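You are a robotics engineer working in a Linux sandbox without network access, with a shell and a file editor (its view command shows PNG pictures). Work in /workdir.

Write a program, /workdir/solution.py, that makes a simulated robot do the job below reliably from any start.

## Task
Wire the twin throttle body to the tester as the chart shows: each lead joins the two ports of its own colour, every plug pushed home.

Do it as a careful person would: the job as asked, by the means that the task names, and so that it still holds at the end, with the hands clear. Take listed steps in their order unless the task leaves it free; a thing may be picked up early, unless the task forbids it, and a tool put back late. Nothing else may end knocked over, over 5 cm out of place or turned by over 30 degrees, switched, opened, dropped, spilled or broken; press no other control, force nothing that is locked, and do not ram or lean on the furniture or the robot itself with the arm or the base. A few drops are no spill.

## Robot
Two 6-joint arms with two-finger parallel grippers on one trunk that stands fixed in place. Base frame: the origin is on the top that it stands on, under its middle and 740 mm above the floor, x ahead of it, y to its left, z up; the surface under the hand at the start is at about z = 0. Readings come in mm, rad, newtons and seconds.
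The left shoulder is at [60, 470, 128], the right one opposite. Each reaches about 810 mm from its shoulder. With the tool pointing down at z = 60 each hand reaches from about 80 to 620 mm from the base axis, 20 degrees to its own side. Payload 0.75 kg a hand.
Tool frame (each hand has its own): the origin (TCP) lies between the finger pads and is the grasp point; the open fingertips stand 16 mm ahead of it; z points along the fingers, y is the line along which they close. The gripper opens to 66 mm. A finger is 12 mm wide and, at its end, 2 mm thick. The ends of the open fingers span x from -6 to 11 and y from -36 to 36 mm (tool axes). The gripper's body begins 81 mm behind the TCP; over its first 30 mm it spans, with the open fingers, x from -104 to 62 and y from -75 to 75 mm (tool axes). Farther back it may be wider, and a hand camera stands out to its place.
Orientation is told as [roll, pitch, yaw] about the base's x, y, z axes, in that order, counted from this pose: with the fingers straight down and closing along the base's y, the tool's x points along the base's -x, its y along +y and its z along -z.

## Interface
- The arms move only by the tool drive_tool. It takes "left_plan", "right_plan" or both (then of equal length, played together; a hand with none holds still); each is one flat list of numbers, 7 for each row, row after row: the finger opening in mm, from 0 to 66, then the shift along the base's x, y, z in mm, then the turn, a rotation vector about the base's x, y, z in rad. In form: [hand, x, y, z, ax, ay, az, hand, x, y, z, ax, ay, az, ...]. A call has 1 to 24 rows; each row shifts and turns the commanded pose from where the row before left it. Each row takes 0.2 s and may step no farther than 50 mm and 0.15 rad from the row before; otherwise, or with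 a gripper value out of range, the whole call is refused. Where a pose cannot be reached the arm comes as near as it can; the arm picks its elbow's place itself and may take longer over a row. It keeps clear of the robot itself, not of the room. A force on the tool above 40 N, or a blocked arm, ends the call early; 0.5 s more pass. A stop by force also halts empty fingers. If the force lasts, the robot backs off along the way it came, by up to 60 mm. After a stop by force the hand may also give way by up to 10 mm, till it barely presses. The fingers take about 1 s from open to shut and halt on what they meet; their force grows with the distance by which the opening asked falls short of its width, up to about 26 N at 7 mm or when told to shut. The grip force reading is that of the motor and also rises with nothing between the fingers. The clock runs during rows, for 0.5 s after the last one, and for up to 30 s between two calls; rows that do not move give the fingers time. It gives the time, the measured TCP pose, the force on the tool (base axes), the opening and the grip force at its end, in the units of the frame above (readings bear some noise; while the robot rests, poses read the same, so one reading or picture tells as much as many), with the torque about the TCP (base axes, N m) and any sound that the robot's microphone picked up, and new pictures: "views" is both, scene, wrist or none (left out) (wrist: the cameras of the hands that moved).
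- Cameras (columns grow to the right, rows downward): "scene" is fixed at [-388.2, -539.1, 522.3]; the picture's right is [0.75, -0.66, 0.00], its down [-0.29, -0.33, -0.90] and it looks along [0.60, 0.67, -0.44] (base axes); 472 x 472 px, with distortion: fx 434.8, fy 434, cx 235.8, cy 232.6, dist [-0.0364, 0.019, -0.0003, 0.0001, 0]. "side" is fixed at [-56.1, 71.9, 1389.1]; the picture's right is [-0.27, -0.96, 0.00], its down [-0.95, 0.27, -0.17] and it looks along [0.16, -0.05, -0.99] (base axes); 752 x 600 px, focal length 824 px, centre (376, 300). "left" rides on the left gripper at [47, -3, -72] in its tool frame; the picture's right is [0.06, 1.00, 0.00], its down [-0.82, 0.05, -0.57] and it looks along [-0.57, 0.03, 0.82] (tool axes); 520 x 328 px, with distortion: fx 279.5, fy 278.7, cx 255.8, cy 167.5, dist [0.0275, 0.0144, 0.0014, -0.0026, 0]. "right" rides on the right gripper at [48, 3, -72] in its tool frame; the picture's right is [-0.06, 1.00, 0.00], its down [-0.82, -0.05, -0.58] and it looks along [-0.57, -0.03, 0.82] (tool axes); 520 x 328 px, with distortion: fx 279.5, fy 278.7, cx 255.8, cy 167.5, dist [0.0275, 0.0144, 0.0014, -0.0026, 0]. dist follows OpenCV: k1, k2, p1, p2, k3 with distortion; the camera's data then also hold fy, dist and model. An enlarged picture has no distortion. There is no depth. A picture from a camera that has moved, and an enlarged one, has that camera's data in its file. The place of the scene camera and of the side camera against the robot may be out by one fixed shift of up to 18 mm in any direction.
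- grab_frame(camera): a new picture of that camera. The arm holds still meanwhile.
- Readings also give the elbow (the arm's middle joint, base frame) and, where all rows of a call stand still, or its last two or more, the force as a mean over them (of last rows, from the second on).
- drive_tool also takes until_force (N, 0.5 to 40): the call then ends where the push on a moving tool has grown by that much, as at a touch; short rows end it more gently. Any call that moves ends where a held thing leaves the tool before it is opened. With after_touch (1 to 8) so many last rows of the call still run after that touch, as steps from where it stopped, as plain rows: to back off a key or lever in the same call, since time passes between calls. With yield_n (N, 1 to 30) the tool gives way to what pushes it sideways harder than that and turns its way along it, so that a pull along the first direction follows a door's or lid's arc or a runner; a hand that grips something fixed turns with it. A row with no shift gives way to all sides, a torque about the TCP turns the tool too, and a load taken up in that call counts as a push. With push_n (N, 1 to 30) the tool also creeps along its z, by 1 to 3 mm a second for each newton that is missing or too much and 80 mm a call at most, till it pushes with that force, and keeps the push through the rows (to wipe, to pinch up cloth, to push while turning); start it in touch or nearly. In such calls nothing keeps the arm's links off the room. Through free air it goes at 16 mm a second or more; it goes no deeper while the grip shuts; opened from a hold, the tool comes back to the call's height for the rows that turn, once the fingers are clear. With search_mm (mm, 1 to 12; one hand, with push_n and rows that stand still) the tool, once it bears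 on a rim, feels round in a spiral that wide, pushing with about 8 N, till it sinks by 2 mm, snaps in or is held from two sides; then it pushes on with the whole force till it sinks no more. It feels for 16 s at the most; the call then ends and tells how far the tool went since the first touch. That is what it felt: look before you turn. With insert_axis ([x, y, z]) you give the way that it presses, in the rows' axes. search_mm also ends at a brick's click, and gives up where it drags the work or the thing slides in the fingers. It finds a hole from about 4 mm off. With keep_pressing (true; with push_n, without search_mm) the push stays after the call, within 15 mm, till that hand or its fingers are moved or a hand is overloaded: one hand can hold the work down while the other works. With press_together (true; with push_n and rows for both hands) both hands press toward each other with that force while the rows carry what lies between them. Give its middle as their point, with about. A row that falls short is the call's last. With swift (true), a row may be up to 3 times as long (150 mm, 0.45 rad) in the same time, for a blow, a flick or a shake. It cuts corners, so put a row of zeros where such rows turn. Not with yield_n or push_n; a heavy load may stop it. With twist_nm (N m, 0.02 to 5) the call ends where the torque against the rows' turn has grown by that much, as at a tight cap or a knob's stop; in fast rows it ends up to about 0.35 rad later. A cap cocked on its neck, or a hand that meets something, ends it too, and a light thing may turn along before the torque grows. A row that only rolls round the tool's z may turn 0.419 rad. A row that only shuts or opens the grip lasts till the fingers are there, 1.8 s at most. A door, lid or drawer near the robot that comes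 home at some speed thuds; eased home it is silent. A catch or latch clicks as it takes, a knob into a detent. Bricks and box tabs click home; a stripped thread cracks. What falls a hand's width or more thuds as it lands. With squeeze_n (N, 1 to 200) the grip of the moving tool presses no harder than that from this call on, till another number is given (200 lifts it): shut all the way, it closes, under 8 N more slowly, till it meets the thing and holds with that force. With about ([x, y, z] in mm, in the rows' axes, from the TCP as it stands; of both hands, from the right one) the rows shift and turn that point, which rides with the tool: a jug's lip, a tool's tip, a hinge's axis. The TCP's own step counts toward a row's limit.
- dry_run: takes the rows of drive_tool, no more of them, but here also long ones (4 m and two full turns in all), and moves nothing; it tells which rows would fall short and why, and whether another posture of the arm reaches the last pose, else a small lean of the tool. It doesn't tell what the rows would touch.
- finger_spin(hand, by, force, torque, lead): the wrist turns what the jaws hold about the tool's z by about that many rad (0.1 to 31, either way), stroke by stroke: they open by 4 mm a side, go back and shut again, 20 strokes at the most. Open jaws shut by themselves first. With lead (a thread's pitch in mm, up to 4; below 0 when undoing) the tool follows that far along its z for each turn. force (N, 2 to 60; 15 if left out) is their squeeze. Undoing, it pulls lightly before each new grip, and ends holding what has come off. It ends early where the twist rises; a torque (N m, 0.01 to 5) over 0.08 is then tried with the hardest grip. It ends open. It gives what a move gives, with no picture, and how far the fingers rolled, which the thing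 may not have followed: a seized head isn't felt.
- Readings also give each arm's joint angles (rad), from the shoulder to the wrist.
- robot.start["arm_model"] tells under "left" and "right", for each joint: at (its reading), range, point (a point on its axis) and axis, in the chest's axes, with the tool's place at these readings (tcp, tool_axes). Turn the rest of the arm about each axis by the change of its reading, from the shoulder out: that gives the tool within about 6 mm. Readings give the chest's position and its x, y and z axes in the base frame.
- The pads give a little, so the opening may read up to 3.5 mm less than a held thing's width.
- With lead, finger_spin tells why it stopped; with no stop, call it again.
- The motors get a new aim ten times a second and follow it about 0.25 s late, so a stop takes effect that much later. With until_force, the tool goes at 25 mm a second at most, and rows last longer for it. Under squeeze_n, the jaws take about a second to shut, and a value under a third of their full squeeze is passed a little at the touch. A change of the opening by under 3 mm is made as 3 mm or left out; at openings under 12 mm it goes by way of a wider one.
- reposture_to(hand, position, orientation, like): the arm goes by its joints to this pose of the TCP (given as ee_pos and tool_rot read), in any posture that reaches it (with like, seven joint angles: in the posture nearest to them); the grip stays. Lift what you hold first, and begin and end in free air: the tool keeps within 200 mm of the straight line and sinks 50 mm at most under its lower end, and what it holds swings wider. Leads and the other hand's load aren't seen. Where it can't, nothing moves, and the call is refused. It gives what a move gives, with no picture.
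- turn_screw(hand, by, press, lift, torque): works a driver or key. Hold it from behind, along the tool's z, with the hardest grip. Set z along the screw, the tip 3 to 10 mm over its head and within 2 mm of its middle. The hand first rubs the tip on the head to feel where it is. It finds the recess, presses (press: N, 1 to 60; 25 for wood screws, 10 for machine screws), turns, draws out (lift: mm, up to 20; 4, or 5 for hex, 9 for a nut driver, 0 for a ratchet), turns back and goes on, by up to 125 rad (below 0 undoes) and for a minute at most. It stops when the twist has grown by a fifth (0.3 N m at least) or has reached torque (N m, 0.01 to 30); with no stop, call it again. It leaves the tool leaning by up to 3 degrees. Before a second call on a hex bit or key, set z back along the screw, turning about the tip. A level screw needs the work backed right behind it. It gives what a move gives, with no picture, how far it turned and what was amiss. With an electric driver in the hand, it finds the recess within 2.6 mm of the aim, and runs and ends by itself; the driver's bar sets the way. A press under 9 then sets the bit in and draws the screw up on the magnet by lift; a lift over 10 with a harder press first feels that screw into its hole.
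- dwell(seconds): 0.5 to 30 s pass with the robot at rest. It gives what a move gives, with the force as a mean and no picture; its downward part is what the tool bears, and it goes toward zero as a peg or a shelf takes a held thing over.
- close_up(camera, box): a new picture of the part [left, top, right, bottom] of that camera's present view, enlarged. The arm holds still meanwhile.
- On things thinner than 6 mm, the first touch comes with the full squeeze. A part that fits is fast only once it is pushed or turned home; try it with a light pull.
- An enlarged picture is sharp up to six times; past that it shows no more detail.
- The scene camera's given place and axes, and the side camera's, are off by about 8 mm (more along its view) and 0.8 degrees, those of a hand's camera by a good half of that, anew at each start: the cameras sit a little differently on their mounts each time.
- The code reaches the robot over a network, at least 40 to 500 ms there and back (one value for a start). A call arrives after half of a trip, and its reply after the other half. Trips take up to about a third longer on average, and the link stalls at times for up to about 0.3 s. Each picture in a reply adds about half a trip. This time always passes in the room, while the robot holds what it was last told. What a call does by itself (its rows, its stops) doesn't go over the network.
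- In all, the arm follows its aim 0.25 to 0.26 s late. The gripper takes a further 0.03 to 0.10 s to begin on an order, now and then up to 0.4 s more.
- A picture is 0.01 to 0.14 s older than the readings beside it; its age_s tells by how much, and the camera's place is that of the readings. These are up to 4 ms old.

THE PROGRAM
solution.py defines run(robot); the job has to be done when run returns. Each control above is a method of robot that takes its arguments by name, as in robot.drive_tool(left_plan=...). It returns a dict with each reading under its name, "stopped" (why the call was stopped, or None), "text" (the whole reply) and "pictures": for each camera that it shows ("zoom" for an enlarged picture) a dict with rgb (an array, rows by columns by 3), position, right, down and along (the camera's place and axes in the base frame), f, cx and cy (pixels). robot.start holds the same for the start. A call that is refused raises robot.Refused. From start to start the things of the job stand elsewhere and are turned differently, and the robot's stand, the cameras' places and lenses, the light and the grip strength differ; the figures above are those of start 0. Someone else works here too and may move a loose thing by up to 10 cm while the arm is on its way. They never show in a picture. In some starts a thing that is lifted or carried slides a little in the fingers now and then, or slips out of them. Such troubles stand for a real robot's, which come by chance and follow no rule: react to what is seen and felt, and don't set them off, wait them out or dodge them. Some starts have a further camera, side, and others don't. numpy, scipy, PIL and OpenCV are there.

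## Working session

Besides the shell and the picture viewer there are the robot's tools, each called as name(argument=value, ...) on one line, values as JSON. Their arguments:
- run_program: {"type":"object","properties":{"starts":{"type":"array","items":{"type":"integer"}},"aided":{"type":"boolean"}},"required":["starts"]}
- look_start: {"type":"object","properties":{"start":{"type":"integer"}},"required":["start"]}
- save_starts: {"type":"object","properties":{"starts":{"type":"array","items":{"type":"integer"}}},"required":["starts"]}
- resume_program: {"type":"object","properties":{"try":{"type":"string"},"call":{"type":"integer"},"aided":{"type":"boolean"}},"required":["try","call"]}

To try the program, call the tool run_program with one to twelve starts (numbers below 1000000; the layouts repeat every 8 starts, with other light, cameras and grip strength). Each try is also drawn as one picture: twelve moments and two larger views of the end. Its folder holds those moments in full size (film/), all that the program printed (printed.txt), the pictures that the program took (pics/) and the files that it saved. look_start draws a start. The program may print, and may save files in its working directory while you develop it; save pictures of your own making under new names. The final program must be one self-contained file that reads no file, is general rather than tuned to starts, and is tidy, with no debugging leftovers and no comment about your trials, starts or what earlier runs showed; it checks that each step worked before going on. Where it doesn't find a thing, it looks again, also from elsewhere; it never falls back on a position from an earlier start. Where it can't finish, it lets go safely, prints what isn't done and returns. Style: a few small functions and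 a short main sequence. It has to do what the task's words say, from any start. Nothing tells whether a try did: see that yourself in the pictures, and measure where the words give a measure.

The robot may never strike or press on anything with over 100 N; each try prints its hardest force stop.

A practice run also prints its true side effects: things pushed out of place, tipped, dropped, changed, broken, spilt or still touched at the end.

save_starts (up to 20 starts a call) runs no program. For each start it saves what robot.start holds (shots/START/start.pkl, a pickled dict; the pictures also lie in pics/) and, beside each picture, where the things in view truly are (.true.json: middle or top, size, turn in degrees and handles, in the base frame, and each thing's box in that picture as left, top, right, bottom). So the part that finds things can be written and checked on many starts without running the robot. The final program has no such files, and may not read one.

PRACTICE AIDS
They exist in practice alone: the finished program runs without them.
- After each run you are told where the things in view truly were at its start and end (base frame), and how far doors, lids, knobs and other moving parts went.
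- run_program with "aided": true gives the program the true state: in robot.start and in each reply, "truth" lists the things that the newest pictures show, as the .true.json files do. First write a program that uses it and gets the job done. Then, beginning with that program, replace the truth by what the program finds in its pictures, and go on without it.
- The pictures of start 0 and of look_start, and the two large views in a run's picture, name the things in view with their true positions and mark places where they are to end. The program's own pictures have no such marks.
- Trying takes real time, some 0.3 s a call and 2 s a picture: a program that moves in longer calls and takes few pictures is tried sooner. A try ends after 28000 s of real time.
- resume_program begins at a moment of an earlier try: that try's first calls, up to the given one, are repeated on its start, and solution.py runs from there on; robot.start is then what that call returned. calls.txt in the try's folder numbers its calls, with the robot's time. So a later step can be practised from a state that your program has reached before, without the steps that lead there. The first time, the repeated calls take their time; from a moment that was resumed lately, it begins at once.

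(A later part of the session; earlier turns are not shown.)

run_program(starts=[0,1,2,3,4,5,6,7])

```text
start 0: the program ran to its end; ended at 1315 s after 619 calls; force stops 0; side effects: none; picture: runs/021_start0/film.png
truly, at the start (base frame, mm): test lead middle [181.0, 232.0, 4.0]; test plug middle [289.0, 306.0, 8.0], turned -55.0 degrees; test plug middle [314.0, 270.0, 8.0], turned -56.0 degrees; test lead middle [128.0, -215.0, 3.0]; test plug middle [224.0, -117.0, 8.0], turned -54.0 degrees; test plug middle [250.0, -152.0, 8.0], turned -54.0 degrees; test lead middle [50.0, 184.0, 4.0]; test plug middle [181.0, 224.0, 8.0], turned -82.0 degrees; test plug middle [187.0, 181.0, 8.0], turned -84.0 degrees; test lead middle [-26.0, -149.0, 2.0]; test plug middle [109.0, -129.0, 8.0], turned -91.0 degrees; test plug middle [108.0, -173.0, 8.0], turned -91.0 degrees; test lead middle [117.0, 148.0, 3.0]; test plug middle [254.0, 119.0, 8.0], turned -112.0 degrees; test plug middle [231.0, 80.0, 8.0], turned -105.0 degrees; wiring chart middle [612.0, 103.0, 133.0], turned -93.0 degrees
truly, at the end (base frame, mm): test lead middle [158.0, 210.0, 8.0]; test plug middle [268.0, 214.0, 54.0], turned -87.0 degrees; test plug middle [284.0, 264.0, 8.0], turned -59.0 degrees; test lead middle [214.0, 53.0, 25.0]; test plug middle [269.0, 170.0, 55.0], turned -90.0 degrees; test plug middle [269.0, -84.0, 55.0], turned -91.0 degrees; test lead middle [130.0, 145.0, 15.0]; test plug middle [269.0, 125.0, 56.0], turned -90.0 degrees; test plug middle [243.0, 141.0, 8.0], turned -72.0 degrees; test lead middle [185.0, -123.0, 22.0]; test plug middle [212.0, 69.0, 26.0], turned -24.0 degrees; test plug middle [269.0, -264.0, 55.0], turned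 -91.0 degrees; test lead middle [210.0, -32.0, 35.0]; test plug middle [269.0, 35.0, 54.0], turned -92.0 degrees; test plug middle [269.0, -219.0, 55.0], turned -93.0 degrees
Setback: stopped in row 1 (left hand): the force on the tool changed by as much as was asked; the commanded pose now lies on the row's line, as far along as the tool got
Setback: stopped in row 1 (left hand): the force on the tool changed by as much as was asked; the commanded pose now lies on the row's line, as far along as the tool got
Setback: stopped in row 2 (left hand): the force on the tool changed by as much as was asked; the commanded pose now lies on the row's line, as far along as the tool got
Setback: stopped in row 3 (right hand): the force on the tool changed by as much as was asked; the commanded pose now lies on the row's line, as far along as the tool got
Setback: stopped in row 3 (right hand): the force on the tool changed by as much as was asked; the commanded pose now lies on the row's line, as far along as the tool got
Setback: the green plug isn't where it was seen
Setback: the green plug isn't where it was seen
Setback: the left hand has met something
Setback: the left hand has met something
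Setback: stopped in row 1 (left hand): the force on the tool changed by as much as was asked; the commanded pose now lies on the row's line, as far along as the tool got
Setback: the left hand has met something
Setback: the green plug isn't where it was seen
Setback: the green plug isn't where it was seen
Setback: the green plug isn't where it was seen
Setback: the green plug isn't where it was seen
Not done: white at the throttle body, red at the tester, green at the tester

start 1: the program ran to its end; ended at 1518 s after 776 calls; force stops 0; side effects: none; picture: runs/021_start1/film.png
truly, at the start (base frame, mm): test lead middle [123.0, 184.0, 3.0]; test plug middle [258.0, 161.0, 8.0], turned -109.0 degrees; test plug middle [244.0, 120.0, 8.0], turned -109.0 degrees; test lead middle [23.0, -236.0, 4.0]; test plug middle [161.0, -203.0, 8.0], turned -82.0 degrees; test plug middle [153.0, -232.0, 8.0], turned -84.0 degrees; test lead middle [89.0, -108.0, 4.0]; test plug middle [193.0, -18.0, 8.0], turned -59.0 degrees; test plug middle [217.0, -58.0, 8.0], turned -55.0 degrees; test lead middle [133.0, -240.0, 11.0]; test plug middle [258.0, -266.0, 8.0], turned 83.0 degrees; test plug middle [256.0, -306.0, 8.0], turned 61.0 degrees; test lead middle [55.0, -144.0, 3.0]; test plug middle [192.0, -113.0, 8.0], turned -85.0 degrees; test plug middle [189.0, -167.0, 8.0], turned -93.0 degrees; wiring chart middle [556.0, -96.0, 133.0], turned -85.0 degrees
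truly, at the end (base frame, mm): test lead middle [177.0, -60.0, 38.0]; test plug middle [269.0, 115.0, 56.0], turned -90.0 degrees; test plug middle [269.0, -230.0, 55.0], turned -91.0 degrees; test lead middle [179.0, -76.0, 23.0]; test plug middle [269.0, 70.0, 56.0], turned -92.0 degrees; test plug middle [269.0, -185.0, 55.0], turned -89.0 degrees; test lead middle [201.0, -105.0, 39.0]; test plug middle [269.0, 25.0, 55.0], turned -91.0 degrees; test plug middle [269.0, -274.0, 55.0], turned -92.0 degrees; test lead middle [176.0, -189.0, 34.0]; test plug middle [269.0, -20.0, 55.0], turned -89.0 degrees; test plug middle [269.0, -364.0, 55.0], turned -92.0 degrees; test lead middle [162.0, -185.0, 23.0]; test plug middle [269.0, -65.0, 55.0], turned -89.0 degrees; test plug middle [269.0, -320.0, 55.0], turned -91.0 degrees
Setback: the left hand has met something
All plugs are home.

start 2: the program ran to its end; ended at 987 s after 589 calls; force stops 0; side effects: none; picture: runs/021_start2/film.png
truly, at the start (base frame, mm): test lead middle [119.0, 260.0, 3.0]; test plug middle [252.0, 295.0, 8.0], turned -84.0 degrees; test plug middle [256.0, 252.0, 8.0], turned -84.0 degrees; test lead middle [119.0, -101.0, 3.0]; test plug middle [215.0, -4.0, 8.0], turned -54.0 degrees; test plug middle [241.0, -40.0, 8.0], turned -54.0 degrees; test lead middle [73.0, 146.0, 4.0]; test plug middle [203.0, 193.0, 8.0], turned -79.0 degrees; test plug middle [209.0, 154.0, 8.0], turned -80.0 degrees; test lead middle [37.0, -177.0, 4.0]; test plug middle [165.0, -128.0, 8.0], turned -77.0 degrees; test plug middle [175.0, -171.0, 8.0], turned -79.0 degrees; test lead middle [57.0, 92.0, 4.0]; test plug middle [190.0, 93.0, 8.0], turned -101.0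 degrees; test plug middle [189.0, 48.0, 8.0], turned -101.0 degrees; wiring chart middle [577.0, 221.0, 133.0], turned -93.0 degrees
truly, at the end (base frame, mm): test lead middle [184.0, 142.0, 26.0]; test plug middle [269.0, 315.0, 55.0], turned -89.0 degrees; test plug middle [269.0, -30.0, 54.0], turned -91.0 degrees; test lead middle [105.0, -104.0, 3.0]; test plug middle [210.0, -6.0, 8.0], turned -52.0 degrees; test plug middle [220.0, -48.0, 8.0], turned -53.0 degrees; test lead middle [160.0, 137.0, 14.0]; test plug middle [269.0, 225.0, 55.0], turned -89.0 degrees; test plug middle [249.0, 189.0, 9.0], turned -20.0 degrees; test lead middle [189.0, 9.0, 27.0]; test plug middle [268.0, 180.0, 54.0], turned -90.0 degrees; test plug middle [269.0, -164.0, 55.0], turned -91.0 degrees; test lead middle [165.0, 13.0, 19.0]; test plug middle [269.0, 135.0, 55.0], turned -91.0 degrees; test plug middle [269.0, -120.0, 55.0], turned -90.0 degrees
e, as far along as the tool got
Setback: stopped in row 1 (left hand): the force on the tool changed by as much as was asked; the commanded pose now lies on the row's line, as far along as the tool got
Setback: stopped in row 2 (left hand): the force on the tool changed by as much as was asked; the commanded pose now lies on the row's line, as far along as the tool got
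Setback: stopped in row 3 (left hand): the force on the tool changed by as much as was asked; the commanded pose now lies on the row's line, as far along as the tool got
Setback: stopped in row 2 (left hand): the force on the tool changed by as much as was asked; the commanded pose now lies on the row's line, as far along as the tool got
Setback: stopped in row 2 (left hand): the force on the tool changed by as much as was asked; the commanded pose now lies on the row's line, as far along as the tool got
Setback: stopped in row 1 (right hand): the force on the tool changed by as much as was asked; the commanded pose now lies on the row's line, as far along as the tool got
Setback: stopped in row 1 (right hand): the force on the tool changed by as much as was asked; the commanded pose now lies on the row's line, as far along as the tool got
Setback: stopped in row 2 (right hand): the force on the tool changed by as much as was asked; the commanded pose now lies on the row's line, as far along as the tool got
Setback: stopped in row 1 (right hand): the force on the tool changed by as much as was asked; the commanded pose now lies on the row's line, as far along as the tool got
Setback: stopped in row 1 (left hand): the force on the tool changed by as much as was asked; the commanded pose now lies on the row's line, as far along as the tool got
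Setback: stopped in row 1 (left hand): the force on the tool changed by as much as was asked; the commanded pose now lies on the row's line, as far along as the tool got
Setback: stopped in row 3 (right hand): the force on the tool changed by as much as was asked; the commanded pose now lies on the row's line, as far along as the tool got
Setback: stopped in row 3 (right hand): the force on the tool changed by as much as was asked; the commanded pose now lies on the row's line, as far along as the tool got
Setback: stopped in row 1 (right hand): the force on the tool changed by as much as was asked; the commanded pose now lies on the row's line, as far along as the tool got
Not done: yellow at the throttle body, yellow at the tester, green at the tester

start 3: the program ran to its end; ended at 1796 s after 787 calls; force stops 1, the hardest at 41 N; side effects: none; picture: runs/021_start3/film.png
truly, at the start (base frame, mm): test lead middle [90.0, 288.0, 3.0]; test plug middle [218.0, 240.0, 8.0], turned -120.0 degrees; test plug middle [197.0, 202.0, 8.0], turned -120.0 degrees; test lead middle [19.0, -118.0, 3.0]; test plug middle [154.0, -90.0, 8.0], turned -88.0 degrees; test plug middle [155.0, -134.0, 8.0], turned -88.0 degrees; test lead middle [98.0, 124.0, 3.0]; test plug middle [235.0, 129.0, 8.0], turned -97.0 degrees; test plug middle [229.0, 85.0, 8.0], turned -97.0 degrees; test lead middle [-16.0, -229.0, 2.0]; test plug middle [110.0, -175.0, 8.0], turned -77.0 degrees; test plug middle [120.0, -218.0, 8.0], turned -77.0 degrees; test lead middle [121.0, -100.0, 4.0]; test plug middle [257.0, -78.0, 8.0], turned -90.0 degrees; test plug middle [257.0, -122.0, 8.0], turned -90.0 degrees; wiring chart middle [579.0, 27.0, 133.0], turned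 -104.0 degrees
truly, at the end (base frame, mm): test lead middle [182.0, 42.0, 31.0]; test plug middle [268.0, 215.0, 55.0], turned -89.0 degrees; test plug middle [269.0, -130.0, 54.0], turned -91.0 degrees; test lead middle [182.0, 38.0, 36.0]; test plug middle [269.0, 170.0, 55.0], turned -89.0 degrees; test plug middle [269.0, -85.0, 55.0], turned -86.0 degrees; test lead middle [208.0, -51.0, 51.0]; test plug middle [268.0, 125.0, 55.0], turned 91.0 degrees; test plug middle [269.0, -175.0, 56.0], turned -88.0 degrees; test lead middle [199.0, -88.0, 48.0]; test plug middle [269.0, 80.0, 55.0], turned -90.0 degrees; test plug middle [269.0, -265.0, 55.0], turned -91.0 degrees; test lead middle [156.0, -93.0, 23.0]; test plug middle [269.0, 35.0, 54.0], turned -89.0 degrees; test plug middle [269.0, -220.0, 55.0], turned -91.0 degrees
Setback: stopped in row 2 (right hand): the force on the tool changed by as much as was asked; the commanded pose now lies on the row's line, as far along as the tool got
Setback: the green plug isn't where it was seen
Setback: the green plug isn't where it was seen
Setback: the fingers missed the green plug
Setback: stopped in row 1 (right hand): the force on the tool changed by as much as was asked; the commanded pose now lies on the row's line, as far along as the tool got
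All plugs are home.

start 4: the program ran to its end; ended at 1143 s after 644 calls; force stops 0; side effects: none; picture: runs/021_start4/film.png
truly, at the start (base frame, mm): test lead middle [75.0, 213.0, 5.0]; test plug middle [195.0, 292.0, 8.0], turned -64.0 degrees; test plug middle [200.0, 248.0, 8.0], turned -65.0 degrees; test lead middle [-3.0, 111.0, 3.0]; test plug middle [139.0, 105.0, 8.0], turned -98.0 degrees; test plug middle [119.0, 75.0, 8.0], turned -91.0 degrees; test lead middle [119.0, 162.0, 7.0]; test plug middle [253.0, 201.0, 8.0], turned -82.0 degrees; test plug middle [253.0, 160.0, 8.0], turned -86.0 degrees; test lead middle [81.0, -156.0, 3.0]; test plug middle [218.0, -151.0, 8.0], turned -97.0 degrees; test plug middle [213.0, -195.0, 8.0], turned -97.0 degrees; test lead middle [112.0, 123.0, 4.0]; test plug middle [241.0, 71.0, 8.0], turned -121.0 degrees; test plug middle [215.0, 36.0, 8.0], turned -120.0 degrees; wiring chart middle [538.0, 141.0, 133.0], turned -78.0 degrees
truly, at the end (base frame, mm): test lead middle [179.0, 136.0, 27.0]; test plug middle [269.0, 314.0, 55.0], turned -89.0 degrees; test plug middle [269.0, -30.0, 54.0], turned -91.0 degrees; test lead middle [157.0, 130.0, 24.0]; test plug middle [269.0, 270.0, 55.0], turned -90.0 degrees; test plug middle [269.0, 15.0, 54.0], turned -89.0 degrees; test lead middle [173.0, 80.0, 28.0]; test plug middle [269.0, 225.0, 55.0], turned -90.0 degrees; test plug middle [269.0, -75.0, 55.0], turned -91.0 degrees; test lead middle [175.0, 9.0, 29.0]; test plug middle [269.0, 179.0, 55.0], turned -89.0 degrees; test plug middle [269.0, -164.0, 55.0], turned -91.0 degrees; test lead middle [180.0, 51.0, 29.0]; test plug middle [269.0, 135.0, 55.0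], turned -90.0 degrees; test plug middle [269.0, -119.0, 55.0], turned -92.0 degrees
Setback: the orange plug isn't where it was seen
Setback: the orange plug isn't where it was seen
Setback: the orange plug isn't where it was seen
Setback: the orange plug isn't where it was seen
Setback: the orange plug isn't where it was seen
Setback: the orange plug isn't where it was seen
Setback: the fingers missed the orange plug
All plugs are home.

start 5: the program ran to its end; ended at 1497 s after 755 calls; force stops 0; side effects: none; picture: runs/021_start5/film.png
truly, at the start (base frame, mm): test lead middle [210.0, 268.0, 3.0]; test plug middle [339.0, 314.0, 8.0], turned -80.0 degrees; test plug middle [347.0, 271.0, 8.0], turned -80.0 degrees; test lead middle [42.0, -171.0, 3.0]; test plug middle [146.0, -83.0, 8.0], turned -59.0 degrees; test plug middle [169.0, -121.0, 8.0], turned -59.0 degrees; test lead middle [122.0, 84.0, 4.0]; test plug middle [258.0, 101.0, 8.0], turned -91.0 degrees; test plug middle [257.0, 62.0, 8.0], turned -95.0 degrees; test lead middle [31.0, -270.0, 3.0]; test plug middle [138.0, -184.0, 8.0], turned -60.0 degrees; test plug middle [160.0, -222.0, 8.0], turned -60.0 degrees; test lead middle [121.0, 64.0, 6.0]; test plug middle [249.0, 3.0, 8.0], turned -117.0 degrees; test plug middle [213.0, -31.0, 8.0], turned -124.0 degrees; wiring chart middle [529.0, 31.0, 133.0], turned -97.0 degrees
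truly, at the end (base frame, mm): test lead middle [175.0, 42.0, 32.0]; test plug middle [269.0, 215.0, 54.0], turned -91.0 degrees; test plug middle [269.0, -130.0, 55.0], turned -91.0 degrees; test lead middle [233.0, 91.0, 52.0]; test plug middle [267.0, 170.0, 55.0], turned -90.0 degrees; test plug middle [268.0, -83.0, 55.0], turned -94.0 degrees; test lead middle [166.0, -26.0, 30.0]; test plug middle [269.0, 125.0, 56.0], turned -89.0 degrees; test plug middle [269.0, -175.0, 55.0], turned -90.0 degrees; test lead middle [175.0, -92.0, 30.0]; test plug middle [269.0, 80.0, 56.0], turned -90.0 degrees; test plug middle [269.0, -264.0, 55.0], turned -92.0 degrees; test lead middle [187.0, -86.0, 35.0]; test plug middle [269.0, 35.0, 55.0], turned 90.0 degrees; test plug middle [269.0, -219.0, 55.0], turned 89.0 degrees
Setback: stopped in row 3 (left hand): the force on the tool changed by as much as was asked; the commanded pose now lies on the row's line, as far along as the tool got
Setback: stopped in row 2 (left hand): the force on the tool changed by as much as was asked; the commanded pose now lies on the row's line, as far along as the tool got
Setback: the fingers missed the orange plug
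Setback: the fingers missed the red plug
All plugs are home.

start 6: the program ran to its end; ended at 1146 s after 616 calls; force stops 0; side effects: none; picture: runs/021_start6/film.png
truly, at the start (base frame, mm): test lead middle [113.0, 132.0, 3.0]; test plug middle [248.0, 108.0, 8.0], turned -109.0 degrees; test plug middle [234.0, 67.0, 8.0], turned -109.0 degrees; test lead middle [43.0, -242.0, 3.0]; test plug middle [164.0, -210.0, 8.0], turned -66.0 degrees; test plug middle [182.0, -250.0, 8.0], turned -66.0 degrees; test lead middle [91.0, -103.0, 4.0]; test plug middle [196.0, -19.0, 8.0], turned -61.0 degrees; test plug middle [219.0, -49.0, 8.0], turned -65.0 degrees; test lead middle [-33.0, -284.0, 1.0]; test plug middle [104.0, -276.0, 8.0], turned -96.0 degrees; test plug middle [99.0, -320.0, 8.0], turned -96.0 degrees; test lead middle [119.0, -152.0, 3.0]; test plug middle [253.0, -139.0, 8.0], turned -93.0 degrees; test plug middle [255.0, -183.0, 8.0], turned -95.0 degrees
truly, at the end (base frame, mm): test lead middle [185.0, -53.0, 25.0]; test plug middle [269.0, 115.0, 55.0], turned -89.0 degrees; test plug middle [269.0, -230.0, 55.0], turned -89.0 degrees; test lead middle [154.0, -56.0, 26.0]; test plug middle [269.0, 70.0, 55.0], turned -89.0 degrees; test plug middle [269.0, -185.0, 54.0], turned -89.0 degrees; test lead middle [178.0, -119.0, 33.0]; test plug middle [269.0, 25.0, 55.0], turned -88.0 degrees; test plug middle [269.0, -274.0, 55.0], turned -91.0 degrees; test lead middle [174.0, -190.0, 36.0]; test plug middle [269.0, -20.0, 55.0], turned -90.0 degrees; test plug middle [268.0, -364.0, 56.0], turned -92.0 degrees; test lead middle [159.0, -196.0, 21.0]; test plug middle [269.0, -65.0, 54.0], turned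 -90.0 degrees; test plug middle [269.0, -320.0, 55.0], turned -91.0 degrees
Setback: the green plug isn't where it was seen
All plugs are home.

start 7: the program ran to its end; ended at 994 s after 592 calls; force stops 0; side effects: none; picture: runs/021_start7/film.png
truly, at the start (base frame, mm): test lead middle [114.0, 162.0, 3.0]; test plug middle [250.0, 148.0, 8.0], turned -105.0 degrees; test plug middle [239.0, 106.0, 8.0], turned -105.0 degrees; test lead middle [5.0, -176.0, 4.0]; test plug middle [137.0, -130.0, 8.0], turned -80.0 degrees; test plug middle [140.0, -185.0, 9.0], turned -85.0 degrees; test lead middle [56.0, -74.0, 3.0]; test plug middle [169.0, 4.0, 8.0], turned -64.0 degrees; test plug middle [188.0, -36.0, 8.0], turned -64.0 degrees; test lead middle [89.0, -251.0, 4.0]; test plug middle [220.0, -304.0, 8.0], turned -115.0 degrees; test plug middle [191.0, -334.0, 8.0], turned -115.0 degrees; test lead middle [110.0, -189.0, 3.0]; test plug middle [236.0, -138.0, 8.0], turned -75.0 degrees; test plug middle [247.0, -181.0, 8.0], turned -77.0 degrees; wiring chart middle [515.0, -132.0, 133.0], turned -82.0 degrees
truly, at the end (base frame, mm): test lead middle [177.0, -58.0, 33.0]; test plug middle [269.0, 115.0, 55.0], turned -91.0 degrees; test plug middle [269.0, -230.0, 55.0], turned -90.0 degrees; test lead middle [163.0, -56.0, 21.0]; test plug middle [269.0, 70.0, 54.0], turned -88.0 degrees; test plug middle [269.0, -185.0, 55.0], turned -90.0 degrees; test lead middle [165.0, -135.0, 27.0]; test plug middle [269.0, 25.0, 55.0], turned -89.0 degrees; test plug middle [269.0, -275.0, 54.0], turned -90.0 degrees; test lead middle [177.0, -194.0, 31.0]; test plug middle [269.0, -20.0, 55.0], turned -89.0 degrees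; test plug middle [269.0, -364.0, 55.0], turned -91.0 degrees; test lead middle [161.0, -186.0, 23.0]; test plug middle [269.0, -65.0, 55.0], turned -90.0 degrees; test plug middle [269.0, -320.0, 55.0], turned -91.0 degrees; wiring chart middle [515.0, -132.0, 133.0], turned -82.0 degrees
Setback: the right hand has met something
Setback: stopped in row 1 (right hand): the force on the tool changed by as much as was asked; the commanded pose now lies on the row's line, as far along as the tool got
All plugs are home.
```

```bash
cd /workdir/dev && cat summ.py | head -40; python3 summ.py '021*' | cut -c1-170
```

```text
import sys,re,glob
for pat in sys.argv[1:]:
  for d in sorted(glob.glob(f'/workdir/runs/{pat}')):
    out=[];prev=''
    for l in open(d+'/dbg.txt'):
        w=l.split()
        if len(w)<2: continue
        if w[1]=='JOB': out.append('| '+w[0][1:]+' '+(f"{w[2][0]}{w[-1][0].upper()}{float(w[-2]):.0f}" if w[2] in 'red orange yellow green white' else w[2]+' '+w[3][0]))
        elif w[1]=='SETBACK':
            t=l.split('SETBACK')[1]; m=re.search(r'at (\d+) N',t)
            out.append('!'+w[0][1:]+':'+('F'+m[1] if m else 'blocked' if 'blocked' in t else 'left' if 'left the tool' in t else t.split()[-1])+'@'+prev)
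        elif w[1]=='PUSHED': out.append('S' if w[-1]=='True' else 'nosnap')
        elif w[1]=='ENTER': out.append('e')
        elif w[1]=='spot': out.append('down')
        elif w[1].isupper() and w[1]!='TEXT': out.append(w[1].lower())
        if w[1] not in('TEXT','SETBACK'): prev=w[1]+(w[2] if w[1]=='take' else '')
    print(d[14:],' '.join(out)[:int(900)],l.split()[-1])
021_start0 | 36 oR-218 e S | 82 oL33 e S | 128 yL168 !138:got@take25 | 143 yL168 cord down e S | 224 yR-83 e S | 274 wR-263 e S | 329 wL78 e nosnap | 402 wL78 !406:got@gr
021_start1 | 36 yR69 e e nosnap | 113 yR-185 e S | 156 wR-21 e S | 204 wR-365 e S | 250 gR-275 e S | 301 gL24 e nosnap | 371 gL24 !388:something@take12 | 392 gL24 cord do
021_start2 | 36 oR-122 e S | 88 oL132 e S | 139 rL-32 e S | 189 rL312 e e S | 254 yL267 !266:got@take12 | 270 yL267 cord !274:got@CORD | 278 yL13 !282:got@grasp | 286 yL1
021_start3 | 36 oL32 e S | 84 oR-217 e S | 136 rL-127 down e e S | 228 rL212 e S | 280 yL167 e S | 329 yR-82 cord down e e S | 426 gR-172 !430:got@grasp | 434 gR-172 cord
021_start4 | 36 rL-30 e S | 83 rL314 e S | 135 yL269 e S | 186 yL15 e S | 244 gR-75 e S | 301 gL224 e S | 351 wL179 e S | 395 wR-165 e S | 444 oR-120 e S | 499 oL134 !501
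021_start5 | 36 yL172 e S | 88 yR-81 e e S | 150 gR-171 e e S | 220 gL127 e e S | 274 wR82 e e S | 335 wR-261 e S | 384 oR-216 e S | 435 oL37 cord !439:got@CORD | 443 oL3
021_start6 | 36 oR-317 e S | 87 oR-62 e S | 139 rR-227 e S | 189 rL118 e S | 239 yR73 e e S | 303 yR-182 e S | 350 gR-272 e S | 394 gL28 down !420:seen@gaze | 423 gL28 co
021_start7 | 36 yL72 e S | 87 yR-183 !99:something@take12 | 103 yR-183 cord !116:got@take12 | 120 yR-183 e S | 161 wR-18 e S | 211 wR-363 e S | 257 gR-273 e S | 312 gL27 
```

```bash
cd /workdir/dev && python3 summ.py '021*'; cat seg.sh calls.py pick.py tops.py stat.py
```

```text
021_start0 | 36 oR-218 e S | 82 oL33 e S | 128 yL168 !138:got@take25 | 143 yL168 cord down e S | 224 yR-83 e S | 274 wR-263 e S | 329 wL78 e nosnap | 402 wL78 !406:got@grasp | 410 wL78 cord !414:got@CORD | 418 gR-173 !422:got@grasp | 426 gR-173 cord !430:got@CORD | 434 gL123 e S | 484 gR-173 !486:seen@gaze | 489 gR-173 !491:seen@gaze | 494 rL-128 cord !507:something@take12 | 511 rL-128 cord !522:something@take12 | 526 rL213 e S | 571 rL-128 cord !580:got@take12 | 584 rL-128 cord !597:something@take12 | 601 gR-173 !603:seen@gaze | 606 gR-173 !608:seen@gaze | 611 gR-173 !613:seen@gaze | 616 gR-173 !618:seen@gaze 2131.5
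021_start1 | 36 yR69 e e nosnap | 113 yR-185 e S | 156 wR-21 e S | 204 wR-365 e S | 250 gR-275 e S | 301 gL24 e nosnap | 371 gL24 !388:something@take12 | 392 gL24 cord down e S | 466 oR-66 e S | 522 oR-320 e S | 569 rR-230 e S | 621 rL114 cord down e S | 723 again y S 2660.06
021_start2 | 36 oR-122 e S | 88 oL132 e S | 139 rL-32 e S | 189 rL312 e e S | 254 yL267 !266:got@take12 | 270 yL267 cord !274:got@CORD | 278 yL13 !282:got@grasp | 286 yL13 cord !290:got@CORD | 294 yL267 !298:got@grasp | 302 yL267 cord !306:got@CORD | 310 yL13 !314:got@grasp | 318 yL13 cord !322:got@CORD | 326 gR-77 !334:got@take25 | 338 gR-77 cord !352:got@take12 | 356 gL222 e S | 396 gR-77 !400:got@grasp | 404 gR-77 cord !414:got@take25 | 418 wL177 !433:got@take12 | 437 wL177 cord !447:got@take25 | 451 wR-167 e S | 500 wL177 e S | 556 gR-77 cord !560:got@CORD | 564 gR-77 cord !568:got@CORD | 572 gR-77 !587:got@take12 1594.41
021_start3 | 36 oL32 e S | 84 oR-217 e S | 136 rL-127 down e e S | 228 rL212 e S | 280 yL167 e S | 329 yR-82 cord down e e S | 426 gR-172 !430:got@grasp | 434 gR-172 cord down !465:seen@gaze | 468 wR77 e S | 518 wR-262 e S | 563 gL122 e S | 610 gR-172 cord down !634:seen@gaze | 637 gR-172 cord down !683:plug@gap | 687 gR-172 cord !699:got@take12 | 703 gR-172 e e S 2780.39
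021_start4 | 36 rL-30 e S | 83 rL314 e S | 135 yL269 e S | 186 yL15 e S | 244 gR-75 e S | 301 gL224 e S | 351 wL179 e S | 395 wR-165 e S | 444 oR-120 e S | 499 oL134 !501:seen@gaze | 504 oL134 !506:seen@gaze | 509 oL134 !511:seen@gaze | 514 oL134 !516:seen@gaze | 519 oL134 !521:seen@gaze | 524 oL134 cord down !554:seen@gaze | 557 oL134 cord !572:plug@gap | 576 oL134 e S 2145.69
021_start5 | 36 yL172 e S | 88 yR-81 e e S | 150 gR-171 e e S | 220 gL127 e e S | 274 wR82 e e S | 335 wR-261 e S | 384 oR-216 e S | 435 oL37 cord !439:got@CORD | 443 oL37 cord !450:got@take25 | 454 oL37 cord !472:plug@gap | 476 oL37 cord down e S | 550 rL-126 down !586:plug@gap | 590 rR-126 cord down e e S | 674 rL217 e S 2746.86
021_start6 | 36 oR-317 e S | 87 oR-62 e S | 139 rR-227 e S | 189 rL118 e S | 239 yR73 e e S | 303 yR-182 e S | 350 gR-272 e S | 394 gL28 down !420:seen@gaze | 423 gL28 cord down e S | 501 wR-17 e S | 548 wR-362 e S 1791.97
021_start7 | 36 yL72 e S | 87 yR-183 !99:something@take12 | 103 yR-183 cord !116:got@take12 | 120 yR-183 e S | 161 wR-18 e S | 211 wR-363 e S | 257 gR-273 e S | 312 gL27 e S | 364 oR-318 e e S | 422 oR-63 e S | 469 rR-228 e S | 521 rL117 e S 1815.51
awk -F'[# ]' -v a=$2 -v b=$3 '$2>=a && $2<=b' /workdir/runs/$1/dbg.txt | grep -v TEXT | grep -E "${4:-.}" | sed 's/  */ /g' | cut -c1-${5:-170}
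import sys
from util import *
for spec in sys.argv[1:]:
    run,a,b=spec.split(':'); print(run)
    for n,t,d in logs(run):
        if int(a)<=n<=int(b) and t=='drive_tool':
            s='left' if 'left_plan' in d['args'] else 'right'; r=d['reply']; rows=np.reshape(d['args'][s+'_plan'],(-1,7))
            print(n,s[0],len(rows),rows[:,1:4].sum(0).round(1),'pos',r[s+'_ee_pos'],'rot',r[s+'_tool_rot'],'F',r[s+'_ft_force'],'gap',r[s+'_finger_gap'],'STOP' if r['stopped'] else '')
import sys
from util import *
from vis import *
k=float(sys.argv[1]); ims=[];lab=[]
for spec in sys.argv[2:]:
    run,ns=spec.split(':'); L=logs(run)
    for n in ns.split(','):
        S=[(t,d) for m,t,d in L if m==int(n) and 'view' in d]
        if not S: print('none',run,n,[m for m,t,d in L if abs(m-int(n))<6 and 'view' in d]); continue
        v=asview(S[0][1]['view'],View); im=np.ascontiguousarray(v.rgb[...,::-1].astype(np.uint8))
        for t,d in S:
            if 'p' in d:
                o=PORT_OUTLINE[d['name']] if 'name' in d else plug_outline
                for q in v.project(d['p']+o((v.eye-d['p'])@d['F'])[:,:3]@d['F'].T): cv2.circle(im,tuple(int(x) for x in np.clip(q,-1e4,1e4)*16),14,(255,0,255),-1,cv2.LINE_AA,4)
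        ims.append(cv2.resize(im[:,100:420],None,fx=k,fy=k,interpolation=cv2.INTER_AREA)); lab.append(run[-3:]+' '+n)
mont(ims,min(len(ims),int(4.6/k)),labels=lab)
import sys
from show import *
k=float(sys.argv[1]); ims=[];lab=[]
for spec in sys.argv[2:]:
    run,ns=spec.split(':'); I,N=scans(run,k)
    for i,n in zip(I,N):
        if ns=='all' or any(int(r.split('-')[0])<=n<=int(r.split('-')[-1]) for r in ns.split(',')): ims.append(i);lab.append(f'{run[9:]} {n}')
mont(ims,min(len(ims),int(2.3/k)),labels=lab)
import sys,re,glob,numpy as np
np.set_printoptions(suppress=True,precision=1,linewidth=200)
num=lambda l:[float(x) for x in re.findall(r'-?\d+\.?\d*(?:e-?\d+)?',l)]
E=[];I=[]
for d in sorted(glob.glob(f'/workdir/runs/{sys.argv[1]}')):
    out=[];last=''
    for l in open(d+'/dbg.txt'):
        w=l.split()
        if len(w)<3: continue
        if w[1] in('push','spush'):
            if not last: first=w[1][0]
            last=w[1][0]+w[2]+'(%.0f)'%num(l)[2]
        if w[1]=='PUSHED': out.append(('s' if first=='s' and last[0]=='p' else '')+last+('' if w[-1]=='True' else '!')); last=''
        if w[1]=='ENTER': E.append(num(l)[1:5])
        if w[1]=='inspect': I.append((d[-1],w[0],w[2][:2]+(w[4] if w[2]=='throttle' else w[3])[0],num(l)[1:]))
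    print(d[14:],' '.join(out))
E=np.array(E); print('enter depth',np.sort(E[:,1]));print('failed',E[E[:,1]<-9][:,1:].round(1).tolist())
for k in sorted({i[2] for i in I}):
    A=np.array([i[3] for i in I if i[2]==k]); print(k,'kin',np.percentile(A[:,0],[0,50,100]),'gap',np.percentile(A[:,6],[0,10,50,90,100]),'plug',np.percentile(A[:,7]*100,[0,50]),'port',np.percentile(A[:,8]*100,[0,50]))
```

```bash
cd /workdir/dev && python3 calls.py 021_start2:256:340 | cut -c1-170
```

```text
021_start2
257 l 1 [ 8.1 20.1 -7.7] pos [186.9, -29.7, 105.7] rot [-0.021, -0.417, 0.607] F [0.5, -12.0, 0.4] gap 0.0 
258 l 3 [ 20.1  13.5 -58. ] pos [205.0, -16.1, 49.8] rot [-0.035, -0.407, 0.597] F [2.2, -14.0, -1.5] gap 0.0 
259 l 3 [0. 0. 0.] pos [204.5, -15.9, 49.5] rot [-0.033, -0.403, 0.597] F [1.0, -10.4, -1.0] gap 22.8 
261 l 1 [  3.7   4.7 -20.7] pos [208.4, -14.1, 39.6] rot [-0.045, -0.407, 0.598] F [1.2, -7.4, 2.8] gap 23.1 
262 l 9 [-1.3 -0.5 -1.6] pos [210.4, -12.4, 38.4] rot [-0.042, -0.407, 0.602] F [0.7, -0.6, 2.6] gap 23.1 
263 l 9 [-0.7 -0.5 -2. ] pos [210.7, -13.1, 38.4] rot [-0.04, -0.407, 0.604] F [0.6, 0.4, 3.5] gap 23.1 
264 l 9 [-0.8 -0.1 -2. ] pos [211.6, -12.4, 36.2] rot [-0.035, -0.41, 0.599] F [0.6, 4.4, 4.1] gap 21.8 
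266 l 1 [  6.4   8.3 -17.3] pos [216.6, -14.1, 33.4] rot [-0.058, -0.407, 0.595] F [0.4, 2.8, 1.7] gap 21.4 STOP
267 l 4 [-32.  -18.1  99.8] pos [184.4, -32.6, 125.2] rot [-0.058, -0.41, 0.618] F [-0.7, 7.1, -2.1] gap 21.4 
268 l 17 [ 13.3 370.1 193.6] pos [198.8, 331.4, 336.6] rot [0.021, 0.212, -1.539] F [2.1, -3.5, 4.2] gap 66.0 
271 l 16 [ -22.4 -365.6 -208.3] pos [175.0, -26.1, 118.9] rot [0.007, -0.425, 0.496] F [-0.6, 13.6, -2.4] gap 55.1 
273 l 1 [-15.4 -19.5 -15.3] pos [160.6, -47.6, 103.8] rot [-0.038, -0.419, 0.626] F [0.0, 14.7, -2.1] gap 0.0 
274 l 3 [ 22.6  16.  -61.3] pos [167.7, -40.7, 68.0] rot [-0.019, -0.424, 0.621] F [-1.6, 11.9, -1.9] gap 0.0 STOP
275 l 3 [-21.5 -14.9  58.7] pos [146.4, -58.3, 129.7] rot [-0.028, -0.419, 0.637] F [0.2, 15.7, -2.8] gap 0.0 
276 l 17 [ 51.5 396.1 189. ] pos [197.8, 330.6, 327.2] rot [0.031, 0.204, -1.546] F [1.0, -4.3, 3.9] gap 66.0 
279 l 17 [  -3.5 -401.6 -199.5] pos [191.7, -63.1, 117.5] rot [-0.14, -0.429, 0.629] F [-0.7, 16.2, -2.6] gap 55.1 
281 l 1 [17.9  3.4 -8.3] pos [209.3, -62.0, 109.6] rot [-0.033, -0.416, 0.635] F [-2.2, 15.1, -1.6] gap 0.0 
282 l 3 [ 20.6  10.8 -61.9] pos [211.8, -61.6, 93.9] rot [-0.021, -0.421, 0.621] F [-1.4, 14.3, -3.4] gap 0.0 STOP
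283 l 2 [-15.6   5.8  38. ] pos [197.0, -57.6, 121.0] rot [-0.011, -0.423, 0.614] F [-0.2, 1.6, -3.7] gap 0.0 
284 l 16 [  1.9 395.7 197.7] pos [198.5, 333.4, 341.6] rot [0.014, 0.213, -1.536] F [1.9, -4.2, 3.7] gap 65.6 
287 l 17 [  -2.9 -403.1 -214. ] pos [193.5, -61.4, 117.1] rot [-0.147, -0.422, 0.64] F [-0.3, 16.0, -2.1] gap 54.7 
289 l 2 [  6.5 -10.6  -6.1] pos [199.5, -74.2, 111.4] rot [-0.04, -0.246, 0.643] F [-1.8, 14.5, -2.2] gap 0.0 
290 l 3 [  8.    7.8 -69.1] pos [198.2, -73.6, 85.8] rot [-0.015, -0.25, 0.622] F [0.3, -0.1, -2.3] gap 0.0 STOP
291 l 2 [-11.2   6.4  46.4] pos [193.0, -67.0, 128.6] rot [-0.016, -0.246, 0.635] F [1.0, 0.3, -3.8] gap 0.0 
292 l 16 [  7.1 405.3 190. ] pos [199.2, 335.2, 341.6] rot [0.002, 0.213, -1.541] F [1.6, -3.2, 3.9] gap 66.0 
295 l 16 [ -21.8 -368.4 -213.3] pos [176.1, -27.1, 121.0] rot [0.009, -0.42, 0.49] F [-0.4, 13.2, -1.9] gap 55.1 
297 l 2 [  3.3  -5.2 -17.4] pos [179.9, -31.8, 103.9] rot [-0.04, -0.534, 0.64] F [-0.2, 14.8, -2.8] gap 0.0 
298 l 3 [ 29.6  19.2 -54.5] pos [189.7, -23.9, 72.5] rot [-0.021, -0.548, 0.628] F [-0.4, 9.9, -2.1] gap 0.0 STOP
299 l 3 [-26.3 -18.3  52.5] pos [163.7, -46.3, 129.8] rot [-0.029, -0.541, 0.644] F [1.2, 16.9, -3.1] gap 0.0 
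300 l 18 [ 34.8 384.2 189. ] pos [198.9, 333.4, 324.7] rot [0.031, 0.2, -1.543] F [1.9, -4.4, 3.8] gap 66.0 
303 l 16 [ -19.9 -367.  -196.3] pos [177.5, -26.6, 122.3] rot [0.006, -0.428, 0.497] F [-1.1, 12.8, -2.8] gap 55.1 
305 l 2 [-17.6 -18.4 -19.7] pos [160.9, -45.5, 103.1] rot [-0.035, -0.42, 0.627] F [-0.4, 15.0, -1.7] gap 0.0 
306 l 3 [ 22.8  15.7 -61.2] pos [170.9, -34.7, 53.3] rot [-0.014, -0.422, 0.622] F [-1.4, 12.1, -1.5] gap 0.0 STOP
307 l 3 [-25.2 -18.4  72.4] pos [145.0, -57.1, 127.8] rot [-0.021, -0.421, 0.641] F [0.1, 16.3, -3.1] gap 0.0 
308 l 18 [ 51.9 394.7 191. ] pos [197.6, 333.6, 325.7] rot [0.03, 0.202, -1.548] F [2.0, -3.6, 4.3] gap 65.6 
311 l 17 [  -3.1 -404.4 -198. ] pos [193.6, -65.4, 117.9] rot [-0.143, -0.426, 0.632] F [-1.5, 15.2, -3.2] gap 54.4 
313 l 1 [ 17.9   6.3 -14.4] pos [211.2, -60.4, 105.7] rot [-0.026, -0.419, 0.632] F [-2.1, 11.2, -2.0] gap 0.0 
314 l 3 [ 20.4   9.3 -58.2] pos [213.5, -59.3, 83.6] rot [-0.007, -0.426, 0.613] F [-2.5, 11.0, -2.6] gap 0.0 STOP
315 l 2 [-18.8   5.2  46.8] pos [194.0, -55.8, 122.9] rot [0.0, -0.427, 0.612] F [0.4, -4.2, -3.1] gap 0.0 
316 l 16 [  3.4 393.5 195.8] pos [198.9, 331.3, 339.3] rot [0.005, 0.215, -1.538] F [1.9, -3.3, 4.5] gap 66.0 
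319 l 17 [  -3.3 -401.  -211.7] pos [193.0, -59.8, 119.4] rot [-0.143, -0.429, 0.642] F [-0.3, 16.0, -4.2] gap 55.1 
321 l 2 [  6.2 -12.5  -8.4] pos [198.7, -73.2, 111.9] rot [-0.043, -0.241, 0.639] F [-3.8, 16.8, -2.3] gap 0.0 
322 l 3 [  8.6   7.7 -64. ] pos [199.9, -71.5, 79.2] rot [-0.016, -0.242, 0.618] F [-0.4, 6.2, -3.1] gap 0.0 STOP
323 l 2 [-11.6   3.9  53.6] pos [188.5, -71.0, 144.1] rot [-0.044, -0.225, 0.639] F [-1.6, 7.7, -0.9] gap 0.0 
324 l 16 [  9.8 408.9 174.5] pos [198.2, 333.1, 325.8] rot [0.028, 0.197, -1.559] F [2.1, -4.4, 3.4] gap 65.6 
327 r 12 [ -20.7  471.4 -199. ] pos [179.9, 152.1, 120.4] rot [-0.014, -0.454, 1.056] F [-1.9, -14.2, -3.0] gap 55.1 
329 r 1 [ 7.4  9.2 -6.6] pos [183.6, 162.7, 101.0] rot [0.005, -0.514, 1.096] F [0.1, -1.1, -2.7] gap 0.0 
330 r 3 [ 15.4  30.1 -58. ] pos [199.6, 189.4, 55.4] rot [0.01, -0.543, 1.103] F [-2.8, -15.7, -0.7] gap 0.0 
331 r 10 [-2.3  2.2 -3.3] pos [198.6, 192.5, 48.1] rot [0.003, -0.538, 1.112] F [-1.2, -6.9, -1.1] gap 0.0 
332 r 3 [0. 0. 0.] pos [198.6, 193.4, 47.7] rot [0.007, -0.541, 1.112] F [-0.2, -1.4, -0.6] gap 23.1 
334 r 1 [  2.5   4.5 -13.5] pos [198.3, 193.6, 37.3] rot [0.007, -0.525, 1.103] F [3.1, 19.6, -0.6] gap 23.1 STOP
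335 r 4 [-22.1 -40.2  92.1] pos [180.7, 158.8, 132.9] rot [0.009, -0.532, 1.106] F [2.5, 15.7, 1.1] gap 23.1 
336 r 12 [  19.5 -481.1  184.9] pos [196.2, -320.1, 339.5] rot [-0.047, 0.089, 1.548] F [0.1, 0.5, -1.5] gap 66.0 
339 r 12 [ -14.9  473.3 -211.6] pos [182.2, 143.9, 117.9] rot [-0.014, -0.445, 1.068] F [-1.5, -13.0, -1.8] gap 55.1 
```

```bash
cd /workdir/dev && python3 tops.py 0.55 021_start2:250-256,324-330,350-358,394-398,553-560,585-590 021_start0:400-404,482-486,492-496,616-620 && cat show.py util.py
```

```text
import sys
from util import *
from vis import *
def top(v,k=1.0,yc=0,z=5):
    xs,ys=np.arange(350,-40,-1/k),np.arange(yc+330,yc-330,-1/k)
    P=np.stack(np.broadcast_arrays(xs[:,None],ys,z),-1)
    return cv2.remap(v.rgb,v.project(P).astype(np.float32),None,cv2.INTER_CUBIC).clip(0,255)[...,::-1].astype(np.uint8),ys
def scans(run,k=.55):
    S=[(n,asview(d['view'],View)) for n,tag,d in logs(run) if tag=='scan']; ims=[];lab=[]
    for (n,a),(_,b) in zip(S[::2],S[1::2]):
        yc={0:-25,3:-25,5:-25,1:-125,6:-125,7:-125,2:75,4:75}[int(run.split('start')[1])%8];A,ys=top(a,k,yc);B,_=top(b,k,yc); A[:,ys<0]=B[:,ys<0]; ims.append(A);lab.append(n)
    return ims,lab
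if __name__=='__main__':
    run=sys.argv[1]
    if sys.argv[2]=='top':
        S=[scans(r,.45) for r in run.split(',')]; mont(sum((s[0] for s in S),[]),5,labels=sum((s[1] for s in S),[]))
    else:
        tags=sys.argv[2].split(','); a,b=(int(v) for v in sys.argv[3:5]) if len(sys.argv)>3 else (0,1e9)
        S=[(n,tag,d) for n,tag,d in logs(run) if 'view' in d and (tag in tags or tags==['all']) and a<=n<=b]
        k=float(sys.argv[5]) if len(sys.argv)>5 else 1
        ims=[]
        for n,tag,d in S:
            v=asview(d['view'],View); im=np.ascontiguousarray(v.rgb[...,::-1].astype(np.uint8))
            if 'p' in d:
                o=PORT_OUTLINE[d['name']] if 'name' in d else plug_outline
                for q in v.project(d['p']+o((v.eye-d['p'])@d['F'])[:,:3]@d['F'].T): cv2.circle(im,tuple(int(x) for x in np.clip(q,-1e4,1e4)*16),14,(255,0,255),-1,cv2.LINE_AA,4)
            ims.append(cv2.resize(im,None,fx=k,fy=k,interpolation=cv2.INTER_AREA))
        mont(ims,min(len(ims),int(2.9/k)),labels=[f'{n} {t}' for n,t,d in S])
import pickle,glob,sys,cv2,numpy as np
sys.path.insert(0,'/workdir/dev')
from mont import mont
np.set_printoptions(suppress=True,linewidth=200,precision=2)
def load(run):
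    """list of (tag, picture, last readings, truth)"""
    L=pickle.load(open(f'/workdir/runs/{run}/log.pkl','rb')); out=[];last=None
    for tag,r in L:
        if 'left_ee_pos' in r: last=r
        if 'zoom' in r.get('pictures',{}): out.append((tag,r['pictures']['zoom'],last,r.get('truth')))
    return out
def bgr(p): return np.ascontiguousarray(p['rgb'][...,::-1])
def draw(view,dbgs,k=2,crop=True,pad=15):
    im=cv2.resize(view.rgb[...,::-1].astype(np.uint8),None,fx=k,fy=k,interpolation=cv2.INTER_CUBIC)
    for d in dbgs:
        for p,g in zip(d['px'],d['good']): cv2.circle(im,tuple(int(v) for v in (p*k+(k-1)/2)*16),16,(255,0,0) if g else (255,0,255),-1,cv2.LINE_AA,4)
    if crop:
        P=np.vstack([d['px'] for d in dbgs]);a=np.maximum((P.min(0)-pad)*k,0).astype(int);b=((P.max(0)+pad)*k).astype(int)
        im=im[a[1]:b[1],a[0]:b[0]]
    return im
def logs(run):
    return pickle.load(open(glob.glob(f'/workdir/runs/*{run}')[0]+'/log.pkl','rb'))
def asview(d,cls):
    v=cls.__new__(cls); v.__dict__.update(d); v.rgb=v.rgb.astype(np.float32); return v
```

View /workdir/pics/m.png

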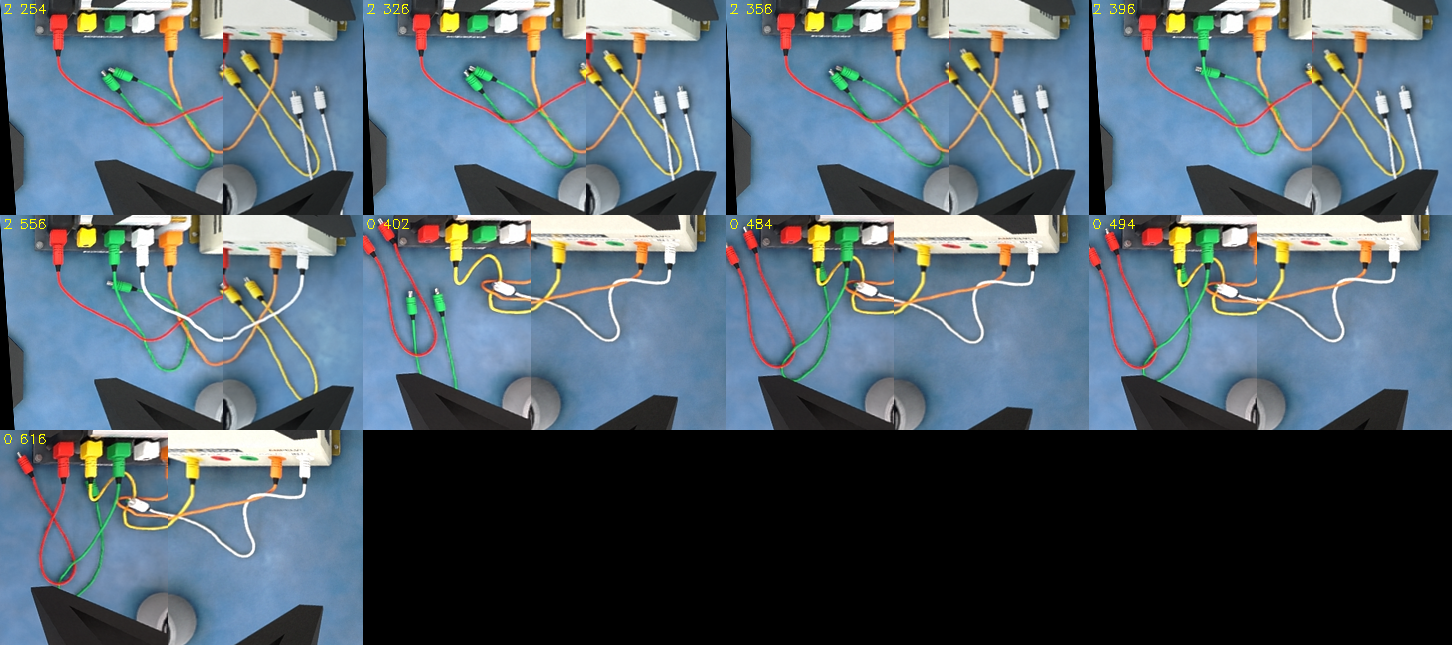

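```bash
cd /workdir/dev && python3 tops.py 0.7 021_start0:0-404 021_start3:280-440 
```

```text
(no output)
```

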